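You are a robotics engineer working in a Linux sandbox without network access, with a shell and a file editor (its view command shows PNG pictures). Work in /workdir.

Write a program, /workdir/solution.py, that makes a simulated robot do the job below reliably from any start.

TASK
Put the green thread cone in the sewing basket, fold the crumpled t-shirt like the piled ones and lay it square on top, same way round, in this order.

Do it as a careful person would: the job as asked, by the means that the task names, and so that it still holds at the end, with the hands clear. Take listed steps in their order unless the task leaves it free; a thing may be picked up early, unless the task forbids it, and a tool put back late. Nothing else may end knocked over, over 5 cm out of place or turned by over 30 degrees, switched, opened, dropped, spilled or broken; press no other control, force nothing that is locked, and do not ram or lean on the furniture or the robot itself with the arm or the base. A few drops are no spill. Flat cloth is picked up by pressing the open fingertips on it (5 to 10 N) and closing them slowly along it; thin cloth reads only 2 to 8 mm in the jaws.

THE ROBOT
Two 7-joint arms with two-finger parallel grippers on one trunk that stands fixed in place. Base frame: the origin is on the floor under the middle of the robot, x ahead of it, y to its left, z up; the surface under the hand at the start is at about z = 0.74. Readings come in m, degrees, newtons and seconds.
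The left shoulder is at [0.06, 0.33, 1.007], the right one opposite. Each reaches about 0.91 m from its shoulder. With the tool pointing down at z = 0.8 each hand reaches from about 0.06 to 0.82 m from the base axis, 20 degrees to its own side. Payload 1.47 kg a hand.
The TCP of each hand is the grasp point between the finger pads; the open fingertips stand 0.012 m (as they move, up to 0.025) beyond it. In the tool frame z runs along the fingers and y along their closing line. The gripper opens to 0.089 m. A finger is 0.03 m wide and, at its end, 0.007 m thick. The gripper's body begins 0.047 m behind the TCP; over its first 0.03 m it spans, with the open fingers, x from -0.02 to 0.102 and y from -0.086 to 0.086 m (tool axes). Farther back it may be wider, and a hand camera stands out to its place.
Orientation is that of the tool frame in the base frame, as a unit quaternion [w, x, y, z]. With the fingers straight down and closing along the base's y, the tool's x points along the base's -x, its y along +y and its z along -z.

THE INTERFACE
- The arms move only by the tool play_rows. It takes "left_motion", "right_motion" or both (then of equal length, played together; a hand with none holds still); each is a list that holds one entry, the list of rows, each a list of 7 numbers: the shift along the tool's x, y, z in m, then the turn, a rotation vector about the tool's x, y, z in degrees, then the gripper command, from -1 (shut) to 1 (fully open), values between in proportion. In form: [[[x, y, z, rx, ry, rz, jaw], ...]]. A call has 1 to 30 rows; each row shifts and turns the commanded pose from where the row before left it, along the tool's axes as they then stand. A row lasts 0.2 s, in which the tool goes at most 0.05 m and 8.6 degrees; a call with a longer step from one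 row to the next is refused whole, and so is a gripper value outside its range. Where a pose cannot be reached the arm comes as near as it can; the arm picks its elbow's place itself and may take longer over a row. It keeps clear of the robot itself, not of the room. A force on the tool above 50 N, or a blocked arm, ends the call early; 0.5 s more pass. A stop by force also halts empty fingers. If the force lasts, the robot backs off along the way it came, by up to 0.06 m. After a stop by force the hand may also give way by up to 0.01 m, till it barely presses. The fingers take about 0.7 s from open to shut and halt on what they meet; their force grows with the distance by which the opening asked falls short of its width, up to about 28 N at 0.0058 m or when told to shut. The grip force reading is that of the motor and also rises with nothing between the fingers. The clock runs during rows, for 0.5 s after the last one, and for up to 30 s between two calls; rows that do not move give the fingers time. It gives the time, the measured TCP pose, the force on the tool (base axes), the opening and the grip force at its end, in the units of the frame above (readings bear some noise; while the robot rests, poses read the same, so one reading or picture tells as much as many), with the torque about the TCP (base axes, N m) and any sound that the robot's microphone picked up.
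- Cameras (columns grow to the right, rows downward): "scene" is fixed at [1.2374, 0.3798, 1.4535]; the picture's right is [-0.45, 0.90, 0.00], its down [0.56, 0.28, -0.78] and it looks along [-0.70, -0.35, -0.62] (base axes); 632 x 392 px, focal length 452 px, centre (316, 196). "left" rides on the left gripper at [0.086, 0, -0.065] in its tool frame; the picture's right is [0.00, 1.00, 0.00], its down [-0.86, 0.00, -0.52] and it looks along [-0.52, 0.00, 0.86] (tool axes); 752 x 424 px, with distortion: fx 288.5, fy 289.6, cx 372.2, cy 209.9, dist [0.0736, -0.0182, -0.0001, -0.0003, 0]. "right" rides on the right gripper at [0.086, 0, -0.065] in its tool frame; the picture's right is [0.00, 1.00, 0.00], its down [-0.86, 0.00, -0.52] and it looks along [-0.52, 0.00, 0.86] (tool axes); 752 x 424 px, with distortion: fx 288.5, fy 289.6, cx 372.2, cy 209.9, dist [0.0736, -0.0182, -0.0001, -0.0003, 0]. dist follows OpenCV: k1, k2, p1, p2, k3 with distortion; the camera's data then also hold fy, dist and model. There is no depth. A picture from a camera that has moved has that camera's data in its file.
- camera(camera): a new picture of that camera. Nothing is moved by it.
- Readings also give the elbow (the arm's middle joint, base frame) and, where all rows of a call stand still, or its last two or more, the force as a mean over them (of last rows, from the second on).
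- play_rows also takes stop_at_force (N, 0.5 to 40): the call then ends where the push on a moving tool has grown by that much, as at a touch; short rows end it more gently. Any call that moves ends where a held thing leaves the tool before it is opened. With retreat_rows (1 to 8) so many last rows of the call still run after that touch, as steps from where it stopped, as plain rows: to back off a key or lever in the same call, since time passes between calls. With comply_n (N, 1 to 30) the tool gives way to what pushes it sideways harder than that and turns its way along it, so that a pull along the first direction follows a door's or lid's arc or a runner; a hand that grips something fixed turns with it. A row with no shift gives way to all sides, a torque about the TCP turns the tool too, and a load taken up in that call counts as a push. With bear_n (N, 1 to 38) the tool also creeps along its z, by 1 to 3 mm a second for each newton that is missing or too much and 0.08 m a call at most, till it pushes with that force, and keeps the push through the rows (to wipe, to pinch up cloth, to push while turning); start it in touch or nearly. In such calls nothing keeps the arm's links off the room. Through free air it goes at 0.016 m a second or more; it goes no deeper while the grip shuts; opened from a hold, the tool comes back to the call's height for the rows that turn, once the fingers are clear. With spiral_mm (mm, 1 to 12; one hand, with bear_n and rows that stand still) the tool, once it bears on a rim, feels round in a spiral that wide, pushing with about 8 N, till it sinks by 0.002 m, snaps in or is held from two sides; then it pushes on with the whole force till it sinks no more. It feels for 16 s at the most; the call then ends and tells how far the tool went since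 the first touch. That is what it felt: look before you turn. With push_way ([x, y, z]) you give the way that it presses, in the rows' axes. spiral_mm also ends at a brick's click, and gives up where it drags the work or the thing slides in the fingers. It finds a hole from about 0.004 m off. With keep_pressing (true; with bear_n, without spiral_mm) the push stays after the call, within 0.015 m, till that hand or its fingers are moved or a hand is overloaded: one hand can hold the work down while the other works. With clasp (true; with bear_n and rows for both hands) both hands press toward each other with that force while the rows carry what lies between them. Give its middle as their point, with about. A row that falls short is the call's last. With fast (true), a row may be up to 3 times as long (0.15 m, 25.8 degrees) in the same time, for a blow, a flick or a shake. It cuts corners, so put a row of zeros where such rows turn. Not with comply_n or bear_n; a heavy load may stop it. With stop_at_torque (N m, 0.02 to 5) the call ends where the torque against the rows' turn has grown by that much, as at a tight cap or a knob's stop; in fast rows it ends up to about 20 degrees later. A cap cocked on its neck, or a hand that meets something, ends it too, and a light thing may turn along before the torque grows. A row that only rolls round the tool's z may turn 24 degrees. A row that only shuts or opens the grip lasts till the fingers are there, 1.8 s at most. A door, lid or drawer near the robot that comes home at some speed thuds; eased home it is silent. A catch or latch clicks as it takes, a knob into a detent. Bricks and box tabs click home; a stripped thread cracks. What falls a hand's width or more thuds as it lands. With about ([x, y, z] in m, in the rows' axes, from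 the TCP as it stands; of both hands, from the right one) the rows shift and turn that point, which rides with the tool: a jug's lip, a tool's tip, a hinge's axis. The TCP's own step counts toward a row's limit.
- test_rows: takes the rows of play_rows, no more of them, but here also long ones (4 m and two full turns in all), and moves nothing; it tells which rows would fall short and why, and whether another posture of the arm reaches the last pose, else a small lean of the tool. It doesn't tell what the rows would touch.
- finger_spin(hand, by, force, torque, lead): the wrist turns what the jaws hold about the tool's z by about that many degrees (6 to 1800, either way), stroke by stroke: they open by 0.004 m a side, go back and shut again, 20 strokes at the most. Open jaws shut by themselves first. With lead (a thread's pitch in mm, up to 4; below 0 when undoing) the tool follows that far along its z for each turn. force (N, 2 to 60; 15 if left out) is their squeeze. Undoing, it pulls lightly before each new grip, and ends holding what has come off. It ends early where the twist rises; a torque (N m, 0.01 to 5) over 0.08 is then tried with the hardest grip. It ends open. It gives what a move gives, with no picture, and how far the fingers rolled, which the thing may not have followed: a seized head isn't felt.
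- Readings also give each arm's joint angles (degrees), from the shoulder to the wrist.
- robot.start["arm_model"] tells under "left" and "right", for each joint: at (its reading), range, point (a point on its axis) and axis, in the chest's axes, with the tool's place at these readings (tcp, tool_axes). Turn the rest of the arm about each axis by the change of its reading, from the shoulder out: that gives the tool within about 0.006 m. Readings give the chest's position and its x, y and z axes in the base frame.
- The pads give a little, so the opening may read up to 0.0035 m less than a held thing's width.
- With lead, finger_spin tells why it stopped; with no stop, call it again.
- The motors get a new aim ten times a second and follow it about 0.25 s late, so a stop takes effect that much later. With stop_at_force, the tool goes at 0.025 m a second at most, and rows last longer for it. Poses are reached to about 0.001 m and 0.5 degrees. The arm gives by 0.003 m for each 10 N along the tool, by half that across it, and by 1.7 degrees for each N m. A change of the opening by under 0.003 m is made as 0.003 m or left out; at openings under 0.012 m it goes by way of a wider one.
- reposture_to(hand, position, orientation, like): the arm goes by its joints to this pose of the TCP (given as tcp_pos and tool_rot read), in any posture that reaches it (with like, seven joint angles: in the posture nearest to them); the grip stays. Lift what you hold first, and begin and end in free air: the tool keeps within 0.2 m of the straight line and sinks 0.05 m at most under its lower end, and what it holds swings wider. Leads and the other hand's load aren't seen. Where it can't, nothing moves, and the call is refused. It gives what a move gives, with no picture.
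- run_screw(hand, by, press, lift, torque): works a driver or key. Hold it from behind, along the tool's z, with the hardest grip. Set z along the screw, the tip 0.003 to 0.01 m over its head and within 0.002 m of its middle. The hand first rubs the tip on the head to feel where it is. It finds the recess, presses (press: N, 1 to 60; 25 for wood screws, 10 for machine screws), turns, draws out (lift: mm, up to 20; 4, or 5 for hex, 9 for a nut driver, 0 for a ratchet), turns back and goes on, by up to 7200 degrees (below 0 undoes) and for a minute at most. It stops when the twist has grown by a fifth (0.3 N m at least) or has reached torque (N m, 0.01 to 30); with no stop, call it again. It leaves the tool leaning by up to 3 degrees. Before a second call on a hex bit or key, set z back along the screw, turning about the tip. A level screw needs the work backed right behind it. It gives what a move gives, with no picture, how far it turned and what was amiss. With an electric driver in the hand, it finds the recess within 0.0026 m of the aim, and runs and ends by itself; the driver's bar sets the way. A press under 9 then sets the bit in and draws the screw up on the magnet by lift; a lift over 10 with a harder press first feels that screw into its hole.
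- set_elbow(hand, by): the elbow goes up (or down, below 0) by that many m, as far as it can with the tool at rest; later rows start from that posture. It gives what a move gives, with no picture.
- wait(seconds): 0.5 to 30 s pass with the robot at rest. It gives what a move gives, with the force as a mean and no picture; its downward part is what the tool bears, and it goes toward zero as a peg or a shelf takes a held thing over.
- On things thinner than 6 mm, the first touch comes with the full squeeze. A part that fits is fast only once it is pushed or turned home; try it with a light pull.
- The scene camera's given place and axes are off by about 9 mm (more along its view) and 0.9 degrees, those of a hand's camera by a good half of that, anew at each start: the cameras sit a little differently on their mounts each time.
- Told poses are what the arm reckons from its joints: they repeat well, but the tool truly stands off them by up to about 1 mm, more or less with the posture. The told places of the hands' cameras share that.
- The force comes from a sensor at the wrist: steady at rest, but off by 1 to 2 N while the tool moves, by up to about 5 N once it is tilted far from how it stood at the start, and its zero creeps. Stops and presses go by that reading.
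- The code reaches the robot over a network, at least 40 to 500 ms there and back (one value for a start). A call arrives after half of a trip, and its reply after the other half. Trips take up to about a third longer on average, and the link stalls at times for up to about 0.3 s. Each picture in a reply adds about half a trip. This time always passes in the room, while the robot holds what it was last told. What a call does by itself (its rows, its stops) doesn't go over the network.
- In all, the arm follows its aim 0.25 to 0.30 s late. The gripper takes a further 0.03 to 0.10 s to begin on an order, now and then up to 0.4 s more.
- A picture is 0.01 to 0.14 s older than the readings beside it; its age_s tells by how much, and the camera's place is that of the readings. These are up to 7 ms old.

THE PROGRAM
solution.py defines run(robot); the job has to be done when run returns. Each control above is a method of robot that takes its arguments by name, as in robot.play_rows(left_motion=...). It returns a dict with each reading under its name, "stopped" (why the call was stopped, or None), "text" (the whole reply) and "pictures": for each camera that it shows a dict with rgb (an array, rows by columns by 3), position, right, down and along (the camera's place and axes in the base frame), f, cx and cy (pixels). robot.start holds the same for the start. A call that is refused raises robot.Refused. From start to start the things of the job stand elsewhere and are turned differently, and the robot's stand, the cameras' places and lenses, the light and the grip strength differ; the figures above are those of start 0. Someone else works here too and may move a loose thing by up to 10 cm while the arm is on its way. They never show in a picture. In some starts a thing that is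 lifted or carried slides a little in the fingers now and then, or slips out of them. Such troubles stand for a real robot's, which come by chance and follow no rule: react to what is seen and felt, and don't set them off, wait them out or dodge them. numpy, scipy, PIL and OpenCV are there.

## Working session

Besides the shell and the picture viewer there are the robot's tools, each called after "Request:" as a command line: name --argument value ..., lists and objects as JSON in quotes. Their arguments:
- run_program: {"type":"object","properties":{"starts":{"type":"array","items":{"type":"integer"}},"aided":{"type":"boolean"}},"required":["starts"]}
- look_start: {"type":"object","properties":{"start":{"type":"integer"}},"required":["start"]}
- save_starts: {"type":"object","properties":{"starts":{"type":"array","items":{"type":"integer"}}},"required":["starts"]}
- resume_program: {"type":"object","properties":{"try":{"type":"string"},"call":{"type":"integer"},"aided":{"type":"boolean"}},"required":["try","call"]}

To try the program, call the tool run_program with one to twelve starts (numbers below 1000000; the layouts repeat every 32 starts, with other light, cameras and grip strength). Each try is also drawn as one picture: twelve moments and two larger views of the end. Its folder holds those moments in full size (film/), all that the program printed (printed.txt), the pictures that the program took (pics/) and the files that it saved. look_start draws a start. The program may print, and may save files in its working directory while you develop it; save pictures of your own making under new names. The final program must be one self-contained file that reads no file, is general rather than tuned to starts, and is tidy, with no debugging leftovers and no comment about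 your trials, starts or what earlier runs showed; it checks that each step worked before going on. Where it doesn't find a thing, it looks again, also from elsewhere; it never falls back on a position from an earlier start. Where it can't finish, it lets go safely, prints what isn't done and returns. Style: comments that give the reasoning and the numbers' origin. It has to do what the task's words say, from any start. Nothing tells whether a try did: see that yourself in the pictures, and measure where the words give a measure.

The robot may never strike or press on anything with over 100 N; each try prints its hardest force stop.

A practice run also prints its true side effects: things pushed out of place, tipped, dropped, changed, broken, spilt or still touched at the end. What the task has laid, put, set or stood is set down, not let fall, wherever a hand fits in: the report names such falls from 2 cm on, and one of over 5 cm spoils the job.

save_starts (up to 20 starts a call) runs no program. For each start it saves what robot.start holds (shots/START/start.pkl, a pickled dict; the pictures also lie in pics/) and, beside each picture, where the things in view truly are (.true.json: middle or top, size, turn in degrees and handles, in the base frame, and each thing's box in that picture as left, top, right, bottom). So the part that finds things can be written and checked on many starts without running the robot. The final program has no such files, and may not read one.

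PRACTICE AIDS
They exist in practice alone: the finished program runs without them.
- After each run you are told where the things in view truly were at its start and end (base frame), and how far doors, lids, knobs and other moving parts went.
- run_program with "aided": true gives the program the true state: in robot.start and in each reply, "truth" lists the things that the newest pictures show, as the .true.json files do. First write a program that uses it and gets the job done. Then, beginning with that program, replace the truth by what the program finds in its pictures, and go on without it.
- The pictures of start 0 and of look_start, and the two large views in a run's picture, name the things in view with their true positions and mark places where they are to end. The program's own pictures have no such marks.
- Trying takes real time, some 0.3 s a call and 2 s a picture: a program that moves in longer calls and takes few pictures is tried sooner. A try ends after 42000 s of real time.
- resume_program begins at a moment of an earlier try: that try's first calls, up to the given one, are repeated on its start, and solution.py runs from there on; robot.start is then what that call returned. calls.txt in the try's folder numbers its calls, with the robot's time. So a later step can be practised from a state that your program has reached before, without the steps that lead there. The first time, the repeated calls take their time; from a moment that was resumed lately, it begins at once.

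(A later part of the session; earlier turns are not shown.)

```bash
cd /workdir; cat src/b_see.py; cat dev/e8.py; cat dev/mock.py | head -80; python3 - <<'EOF'
import pickle,numpy as np
L=pickle.load(open('/workdir/dev/layouts.pkl','rb'))
for k,v in L.items(): print(k,v['edge'],v['pile'],v['pyaw'],v['basket'])
print(pickle.load(open('/workdir/runs/024_start3/035_lies_well.pkl','rb'))[3])
EOF
```

```text
# -------------------------------------------------------------------- seeing

CELL = 0.002          # side of a cell in the maps of the table; about a pixel from 0.55 m up
ORIGIN = np.array([0.08, -1.05])
SHAPE = (560, 1050)   # cells along x and along y: everything that the arms can get near

# Hue (degrees), least saturation and least brightness (of 255). In pictures
# under all lights the shirts had hue 31-45 and saturation over 165, the table
# saturation under 90.
YELLOW, BLUE, GREEN, RED = (28, 56, 128, 45), (192, 225, 95, 50), (95, 165, 80, 22), (-15, 22, 125, 110)


def to_cell(xy):
    """OpenCV's (column, row) of a place in the maps."""
    return ((np.asarray(xy) - ORIGIN) / CELL)[..., ::-1]


def to_place(cell):
    return np.asarray(cell, float)[..., ::-1] * CELL + ORIGIN


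def filled(*polygons):
    mask = np.zeros(SHAPE, np.uint8)
    for polygon in polygons:
        cv2.fillPoly(mask, [np.round(to_cell(polygon) * 8).astype(np.int32)], 1, shift=3)
    return mask > 0


def morph(mask, operation, radius):
    size = 2 * int(round(radius / CELL)) + 1
    disc = cv2.getStructuringElement(cv2.MORPH_ELLIPSE, (size, size))
    return cv2.morphologyEx(mask.astype(np.uint8), operation, disc) > 0


def outlines(mask, least_area):
    """Outer outlines in the base frame, the largest first, each running anticlockwise seen from above."""
    found = cv2.findContours(mask.astype(np.uint8), cv2.RETR_EXTERNAL, cv2.CHAIN_APPROX_NONE)[0]
    found = [to_place(c[:, 0]) for c in found if cv2.contourArea(c) * CELL ** 2 >= least_area]
    found = [c if cv2.contourArea(c.astype(np.float32), True) > 0 else c[::-1] for c in found]
    return sorted(found, key=area, reverse=True)


def area(polygon):
    return cv2.contourArea(np.asarray(polygon, np.float32))


def middle(polygon):
    m = cv2.moments(np.asarray(polygon, np.float32))
    return np.array([m["m10"], m["m01"]]) / m["m00"]


def depth_in(polygon, xy):
    """Distance from a place to the polygon's edge; below zero outside."""
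    return cv2.pointPolygonTest(np.asarray(polygon, np.float32), (float(xy[0]), float(xy[1])), True)


def box_around(polygon):
    """Middle, way of the long side, length and width of the smallest box round a polygon."""
    centre, (a, b), angle = cv2.minAreaRect(np.asarray(polygon, np.float32) * 1000)
    way = direction(angle if a >= b else angle + 90)
    return np.array(centre) / 1000, way, max(a, b) / 1000, min(a, b) / 1000


def rectangle(centre, way, length, width):
    return np.array([centre + i * way * length / 2 + j * perp(way) * width / 2
                     for i, j in ((1, 1), (-1, 1), (-1, -1), (1, -1))])


def coloured(rgb, colour):
    low, high, saturation, brightness = colour
    hsv = cv2.cvtColor(rgb, cv2.COLOR_RGB2HSV_FULL)
    hue = (hsv[..., 0] * (360 / 256) - low) % 360
    return (hue <= high - low) & (hsv[..., 1] >= saturation) & (hsv[..., 2] >= brightness)


class View:
    """A picture with its camera. fix is the camera's shift and turn on its mount, in its own axes."""

    def __init__(self, picture, fix=np.zeros(6)):
        self.picture = picture
        self.rgb = cv2.GaussianBlur(np.ascontiguousarray(picture["rgb"]), (0, 0), 0.7)
        self.K = np.array([[picture["f"], 0, picture["cx"]], [0, picture.get("fy", picture["f"]), picture["cy"]],
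                           [0, 0, 1.0]])
        self.lens = np.array(picture.get("dist", np.zeros(5)), float)
        self.mount(fix)

    def mount(self, fix):
        told = np.array([self.picture[k] for k in ("right", "down", "along")], float).T
        self.position = np.array(self.picture["position"], float) + told @ fix[:3]
        self.axes = told @ cv2.Rodrigues(np.array(fix[3:], float))[0]

    def pixels(self, points):
        local = (np.asarray(points, float) - self.position) @ self.axes
        ahead = local[..., 2]
        x, y = (local[..., i] / np.maximum(ahead, 1e-3) for i in (0, 1))
        r2 = x * x + y * y
        k1, k2, p1, p2, k3 = self.lens
        gain = 1 + r2 * (k1 + r2 * (k2 + r2 * k3))
        u = self.K[0, 0] * (x * gain + 2 * p1 * x * y + p2 * (r2 + 2 * x * x)) + self.K[0, 2]
        v = self.K[1, 1] * (y * gain + p1 * (r2 + 2 * y * y) + 2 * p2 * x * y) + self.K[1, 2]
        # Far outside the picture the lens formula folds back on itself.
        return np.where((r2 < 3.0)[..., None], np.stack([u, v], -1), -1000.0)

    def rays(self, pixels):
        flat = cv2.undistortPoints(np.asarray(pixels, float).reshape(-1, 1, 2), self.K, self.lens)[:, 0]
        return np.c_[flat, np.ones(len(flat))] @ self.axes.T

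    def places(self, pixels, z):
        """Where the pixels' rays meet the level z."""
        rays = self.rays(pixels)
        return self.position[:2] + rays[:, :2] * ((z - self.position[2]) / np.minimum(rays[:, 2:], -1e-3))

    def map(self, z):
        """The picture laid on the level z, black where the camera doesn't see."""
        rows, columns = np.mgrid[:SHAPE[0], :SHAPE[1]]
        points = np.stack([rows * CELL + ORIGIN[0], columns * CELL + ORIGIN[1], np.full(SHAPE, z)], -1)
        return cv2.remap(self.rgb, self.pixels(points).astype(np.float32), None, cv2.INTER_LINEAR)

    def shows(self, outline, z):
        """Whether an outline is whole: it runs neither along the picture's border nor along a black finger."""
        u, v = self.pixels(np.c_[outline, np.full(len(outline), z)]).T
        rows, columns = self.rgb.shape[:2]
        if u.min() < 5 or v.min() < 5 or u.max() > columns - 6 or v.max() > rows - 6:
            return False
        black = cv2.dilate((self.rgb.max(2) < 45).astype(np.uint8), np.ones((11, 11)))
        return (black[v.astype(int), u.astype(int)] * (v > 0.6 * rows)).sum() < 6

    def blobs(self, colour, least):
        """The pixels of each patch of a colour."""
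        count, labels, stats, _ = cv2.connectedComponentsWithStats(coloured(self.rgb, colour).astype(np.uint8))
        return [np.argwhere(labels == k)[:, ::-1].astype(float) for k in range(1, count) if stats[k, 4] >= least]

    def spot(self, colour, near, within):
        """The middle pixel of the largest patch of a colour within so many m of a point, or None."""
        aim = self.pixels(near)
        reach = within * self.K[0, 0] / dist(near, self.position)
        close = [b for b in self.blobs(colour, 8) if dist(b.mean(0), aim) < reach]
        return max(close, key=len).mean(0) if close else None


def near_edge(rgb, xy):
    """The x of the table's near edge: going from a place toward the robot, where the pale, smooth top ends."""
    column, row = to_cell(xy).astype(int)
    band = np.ascontiguousarray(rgb[:row, column - 150:column + 150])
    hsv = cv2.cvtColor(band, cv2.COLOR_RGB2HSV_FULL)
    pale = (hsv[..., 1] < 110) & (hsv[..., 2] > 70)
    level = np.median(hsv[-60:, :, 2][pale[-60:]])
    top = pale & (hsv[..., 2] > 0.78 * level)
    for colour in (YELLOW, BLUE, GREEN):
        top |= coloured(band, colour)
    off = np.nonzero(top.mean(1) < 0.45)[0]
    return ORIGIN[0] + CELL * (off[-1] if len(off) else 0)


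def patches(rgb, colour, least_area):
    """Outlines of a colour in a map; specks are dropped, and seams and shadows closed."""
    mask = morph(coloured(rgb, colour), cv2.MORPH_CLOSE, 0.004)
    return outlines(morph(mask, cv2.MORPH_OPEN, 0.004), least_area)


def mark_on(rgb, outline, colour, least):
    """The middle of what is printed in a colour within an outline, if it has so many cells."""
    cells = np.argwhere(coloured(rgb, colour) & morph(filled(outline), cv2.MORPH_DILATE, 0.01))
    return to_place(np.median(cells, 0)[::-1]) if len(cells) >= least else None


def words_on(rgb, outline):
    """The middle of the lettering. Its thin green strokes blur into the yellow: they are just the greenest cells."""
    cells = np.argwhere(morph(filled(outline), cv2.MORPH_ERODE, 0.014)
                        & (cv2.cvtColor(rgb, cv2.COLOR_RGB2HSV_FULL)[..., 1] > 110))
    red, green, _ = rgb[tuple(cells.T)].T + 1.0
    return to_place(np.median(cells[np.argsort(green / red)[-100:]], 0)[::-1])
# joint paths of the transfer for all layouts
exec(open('dev/ik.py').read()); exec(''.join(open(f).read() for f in sorted(glob.glob('/workdir/src/[e-h]_*.py'))))
import sys
Ls=pickle.load(open('dev/layouts.pkl','rb'))
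class FA:
    def __init__(s): s.at={}; s.log={h:[] for h in HANDS}
    def move(s,step=0,turn=0,touch=None,**p):
        for h,path in p.items(): s.log[h]+=list(path); s.at[h]=path[-1]
    def width(s,h): return 0.006
    def holds(s,h): return True
for n in map(int,sys.argv[1:]) if len(sys.argv)>1 else range(32):
    L=Ls[n]; b=Bench.__new__(Bench); b.arms=FA(); b.table=0.74; b.pile_level=0.775; b.edge=L['edge']; b.go=lambda **g:b.arms.move(**{h:[s] for h,s in g.items()})
    b.basket=rectangle(L['basket'],direction(L['byaw']),.14,.18); b.pile=Pile(Frame(L['pile'],L['pyaw'] if n!=15 else -17),.221,.184,L['pile'])
    S=Stacker(b); f,spot=S.places(); was=b.pile.frame; b.pile=b.pile.moved(f)
    ang=heading(spot-(0.14,0))
    pk=type('P',(),dict(frame=Frame(spot+0.112*direction(ang),180+ang),length=0.224,width=0.185))
    S.take(pk); S.lay(pk); lg=b.arms.log
    q={h:track(h,lg[h],len(sys.argv)>1) for h in HANDS}
    gap=min(gap_between(arm_balls('left',a),arm_balls('right',c)) for a,c in zip(lg['left'],lg['right']))
    print(n,'slide %.2f turn %3.0f ->'%(dist(f.origin,was.origin),f.angle-was.angle),f.origin.round(2),round(f.angle),spot.round(2),'awk %.2f'%S.awkwardness(f),'gap %.3f'%gap,*['%s j7 %4.0f %4.0f j6 %3.0f j1 %3.0f end %s clear %d|'%(h[0],q[h][:,6].min(),q[h][:,6].max(),q[h][:,5].min(),q[h][:,0].max(),lg[h][-4][3:5].round(),sum(not b.clear(s) for s in lg[h])) for h in HANDS])
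# crude stand-in for the robot: flat painted world, scripted shirt states
import sys,pickle,os,numpy as np,cv2
os.makedirs('/tmp/mock',exist_ok=True)
src=open('/workdir/solution.py').read(); os.chdir('/tmp/mock'); open('log.txt','w')
G={'__name__':'s'}; exec(compile(src,'solution.py','exec'),G); globals().update({k:v for k,v in G.items() if k[0]!='_'})
n=int(sys.argv[1]); st=pickle.load(open(f'/workdir/shots/{n}/start.pkl','rb')); Lay=pickle.load(open('/workdir/dev/layouts.pkl','rb'))[n]
script=sys.argv[2].split(',') if len(sys.argv)>2 else ['line','diag','sleeves','flatup','inline','sleeves','flat','half','strip','packet','none']
class Mock:
    class Refused(Exception): pass
    def __init__(s):
        s.start=st; s.p={h:np.array(st[h+'_tcp_pos'],float) for h in HANDS}; s.R={h:Rotation.from_quat(np.roll(st[h+'_tool_rot'],-1)).as_matrix() for h in HANDS}
        s.w={h:0.089 for h in HANDS}; s.t=0; s.cone=Lay['cone'].copy(); s.has=None; s.shape='heap'; s.k=0; s.shut={h:False for h in HANDS}; s.maxspan=0; s.mingap=1
    def reply(s,**k):
        d=dict(time=s.t,stopped=None,text='',pictures={})
        for h in HANDS:
            d.update({h+'_tcp_pos':s.p[h].tolist(),h+'_tool_rot':np.roll(Rotation.from_matrix(s.R[h]).as_quat(),1).tolist(),h+'_force':[0,0,0],h+'_gripper_width':max(s.w[h],0.04 if s.has==h else 0.003),h+'_joint angles':[0]*7})
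        d.update(k); return d
    def test_rows(s,**k): return dict(text='every row is in reach')
    def reposture_to(s,hand,position,orientation,like):
        s.p[hand]=np.array(position); s.R[hand]=Rotation.from_quat(np.roll(orientation,-1)).as_matrix(); s.t+=3; return s.reply()
    def play_rows(s,stop_at_force=None,**k):
        if stop_at_force==4.0: return s.reply(stopped='as much as was asked') if not s.play_rows(1e-9,**{a:[[[x*0.5 for x in r[:6]]+r[6:] for r in v[0]]] for a,v in k.items()}) is None else 0
        both=any(s.shut[h] and s.has!=h for h in HANDS)
        for key,rows in k.items():
            h=key[:-7]; assert 1<=len(rows[0])<=30
            for r in rows[0]:
                assert np.linalg.norm(r[:3])<=0.05 and np.linalg.norm(r[3:6])<=8.6,r
                s.p[h]=s.p[h]+s.R[h]@r[:3]; s.R[h]=s.R[h]@Rotation.from_rotvec(np.radians(r[3:6])).as_matrix(); s.w[h]=(r[6]+1)/2*0.089
                q=Arms.measured(type('A',(),dict(reading=s.reply()))(),h,s.w[h]); sp=span(h,q)
                if sp>0.645 or sp<0.17: print('span',h,round(sp,3),q.round(2),sys._getframe(3).f_code.co_name)
                if hand_points(q)[:,2].min()<0.737 and not stop_at_force: print('table',h,q.round(3),sys._getframe(3).f_code.co_name)
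                if s.w[h]<1e-6 and not s.shut[h]:
                    s.shut[h]=True
                    if dist(s.p[h][:2],s.cone)<0.03: s.has=h
                if s.w[h]>0.01 and s.shut[h]:
                    s.shut[h]=False
                    if s.has==h: s.has=None; s.cone=s.p[h][:2].copy()
        s.t+=0.2*len(rows[0])+0.6
        q=[arm_balls(h,Arms.measured(type('A',(),dict(reading=s.reply()))(),h,s.w[h])) for h in HANDS]
        if gap_between(*q)<0.008: print('arms',round(gap_between(*q),3),sys._getframe(3).f_code.co_name,sys._getframe(4).f_code.co_name)
        if both and not any(s.shut.values()) and s.k<len(script): s.shape=script[s.k]; s.k+=1; s.put={h:s.p[h][:2].copy() for h in HANDS}
        return s.reply()
    def camera(s,camera):
        if camera=='scene': return s.reply(pictures={'scene':st['pictures']['scene']})
        b=G['BENCH'][0]; Y=(205,150,35); pic=dict(st['pictures'][camera]); R=s.R[camera]
        pic.update(position=s.p[camera]+R@CAMERA,right=R@[0,1,0],down=R@unit([-.86,0,-.52]),along=R@unit([-.52,0,.86]))
        v=View(pic); im=np.full((424,752,3),90,np.uint8)
        def poly(P,z,c):
            P=sampled(np.array(P),0.01)[0]; px=v.pixels(np.c_[P,np.full(len(P),z)]); px=px[px[:,0]>-999]
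            if len(px)>2: cv2.fillPoly(im,[np.round(px*8).astype(np.int32)],c,shift=3)
        def disc(c,r): return [c+r*direction(a) for a in range(0,360,20)]
        e=Lay['edge']; im[:]=(210,200,180); poly([(e-0.4,-1),(e,-1),(e,1),(e-0.4,1)],0.74,(90,90,90))
        poly(rectangle(Lay['basket'],direction(Lay['byaw']),.14,.18),0.79,(30,110,190)); u=direction(np.clip(Lay['pyaw'],-35,35))
        pc=Lay['pile']
        if s.shape in('packet','none'): pc,u=b.pile.centre,b.pile.frame.up
        poly(rectangle(pc,u,.225,.185),0.782,Y); poly(disc(pc-0.015*u,0.012),0.782,(220,60,40)); poly(rectangle(pc-0.075*u,u,0.01,0.08),0.782,(150,140,50))
        f=Frame((b.hem_line(),b.centre[1]),0)
        if s.shape in('flat','flatup','half','strip','packet'):
            if not hasattr(s,'spot'): s.spot=b.folding_place()
            f=s.spot
        hold=[h for h in HANDS if s.shut[h] and s.has!=h]
        if hold and s.shape=='heap':
            p=s.p[hold[0]][:2]; poly(rectangle(p-(0,0.17*SIDE[hold[0]]),direction(90),0.34,0.06),0.745,Y)
        elif s.shape=='heap': poly(rectangle(Lay['heap'],direction(20),0.19,0.17),0.745,Y)
        elif s.shape=='line': poly(rectangle(np.array([b.hem_line()+0.12,b.centre[1]]),direction(90),0.4,0.08),0.745,Y)
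        elif s.shape=='none': pass
        elif s.shape=='packet': poly(rectangle(PK[0].place((0.115,0)),PK[0].up,0.23,0.178),0.752,Y)
        elif s.shape in('half','strip'):
            poly(f.place([(max(u,0.205) if s.shape=='packet' else u,np.clip(v,-1 if s.shape=='half' else -0.088,0.088)) for u,v in sampled(PATTERN,0.005)[0]]),0.745,Y)
        elif s.shape=='diag':
            g=Frame(f.origin+(0.08,-0.15),55); poly(g.place([p for p in PATTERN if not (p[0]==0 and p[1]>0)]),0.745,Y); poly(disc(g.place(FLOWER),0.012),0.745,(220,60,40))
        elif s.shape=='sleeves': poly(Frame(f.origin+(0.02,0),0).place([p for p in PATTERN if p[0]<0.39]),0.745,Y)
        elif s.shape=='inline':
            a,c=s.put['left'],s.put['right']; d=np.array([0,np.sign(b.centre[1]-a[1])*0.2]); poly([a,c,(a+c)/2+d],0.745,Y)
        else:
            poly(f.place(PATTERN),0.745,Y)
            if s.shape=='flatup': poly(disc(f.place(FLOWER),0.012),0.745,(220,60,40))
        if not s.has: poly(disc(s.cone,0.022),0.775,(20,90,40))
        pic['rgb']=im; return dict(pictures={camera:pic})
PK=[None]; _l=Bench.look_at_packet
0 0.34 [ 0.732 -0.452] -21.0 [0.62  0.317]
1 0.192 [ 0.466 -0.429] 22.0 [0.506 0.405]
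2 0.36400000000000005 [ 0.597 -0.295] -17.0 [0.699 0.488]
3 0.29 [ 0.671 -0.396] -10.0 [0.499 0.402]
4 0.192 [ 0.565 -0.485] -2.0 [0.375 0.287]
5 0.254 [ 0.52799994 -0.42999994] 0.0 [0.455 0.342]
6 0.22999999999999998 [ 0.573 -0.43 ] 3.0 [0.422 0.341]
7 0.196 [ 0.462 -0.333] 13.0 [0.41  0.446]
8 0.264 [ 0.554 -0.288] 22.0 [0.527 0.509]
9 0.188 [ 0.372 -0.43 ] 35.0 [0.461 0.391]
10 0.248 [ 0.604 -0.355] -16.0 [0.586 0.44 ]
11 0.20800000000000002 [ 0.45  -0.304] -22.0 [0.469 0.485]
12 0.188 [ 0.402 -0.501] 11.0 [0.47  0.283]
13 0.194 [ 0.549 -0.405] -22.0 [0.534 0.368]
14 0.4 [ 0.60099994 -0.48499994] 0.0 [0.672 0.299]
15 0.198 [ 0.45142252 -0.43231122] 72.51200103759766 [0.356 0.359]
16 0.188 [ 0.334 -0.401] -2.0 [0.373 0.369]
17 0.2 [ 0.552 -0.363] -6.0 [0.437 0.449]
18 0.32 [ 0.57171198 -0.51841602] 10.30484676361084 [0.699 0.244]
19 0.22799999999999998 [ 0.548 -0.544] -3.0 [0.522 0.226]
20 0.28 [ 0.492 -0.503] 3.0 [0.58  0.269]
21 0.39 [ 0.655 -0.534] -6.0 [0.592 0.288]
22 0.292 [ 0.668 -0.588] -26.0 [0.534 0.207]
23 0.198 [ 0.539 -0.305] -1.0 [0.504 0.482]
24 0.384 [ 0.70158496 -0.45454718] -29.054603576660156 [0.619 0.267]
25 0.164 [ 0.479 -0.493] -8.0 [0.353 0.293]
26 0.392 [ 0.657 -0.168] 11.0 [0.624 0.577]
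27 0.244 [ 0.535 -0.22 ] 3.0 [0.45  0.546]
28 0.24 [ 0.525 -0.468] 30.0 [0.567 0.34 ]
29 0.294 [ 0.644 -0.253] -11.0 [0.626 0.574]
30 0.28800000000000003 [ 0.548 -0.289] 23.0 [0.599 0.537]
31 0.28 [ 0.64  -0.271] 5.0 [0.6  0.54]
{'fix': {'left': array([0., 0., 0., 0., 0., 0.]), 'right': array([-0.00226, -0.00016,  0.00378, -0.00917,  0.00558, -0.00067])}, 'table': 0.74, 'pile_level': 0.7752837713632728, 'pile': {'centre': array([ 0.64418, -0.25377]), 'up': array([0.97280654, 0.23161918]), 'length': 0.21985421752929687, 'width': 0.18177578735351563, 'dot': array([ 0.626, -0.258]), 'outline': array([[ 0.73006643, -0.13989244],
       [ 0.51619081, -0.19081489],
       [ 0.55829357, -0.36764756],
       [ 0.77216919, -0.31672511]])}, 'basket': array([[0.38385, 0.38991],
       [0.53748, 0.29912],
       [0.60784, 0.41819],
       [0.45421, 0.50897]]), 'edge': 0.29, 'centre': array([0.553  , 0.01055]), 'at': {'left': array([4.2000e-01, 3.8055e-01, 1.0400e+00, 0.0000e+00, 0.0000e+00,
       2.0500e+02, 8.9000e-02]), 'right': array([ 5.92927606e-01, -2.53770000e-01,  1.07782119e+00,  1.80000000e+01,
        0.00000000e+00,  1.80000000e+02,  8.90000000e-02])}}
```

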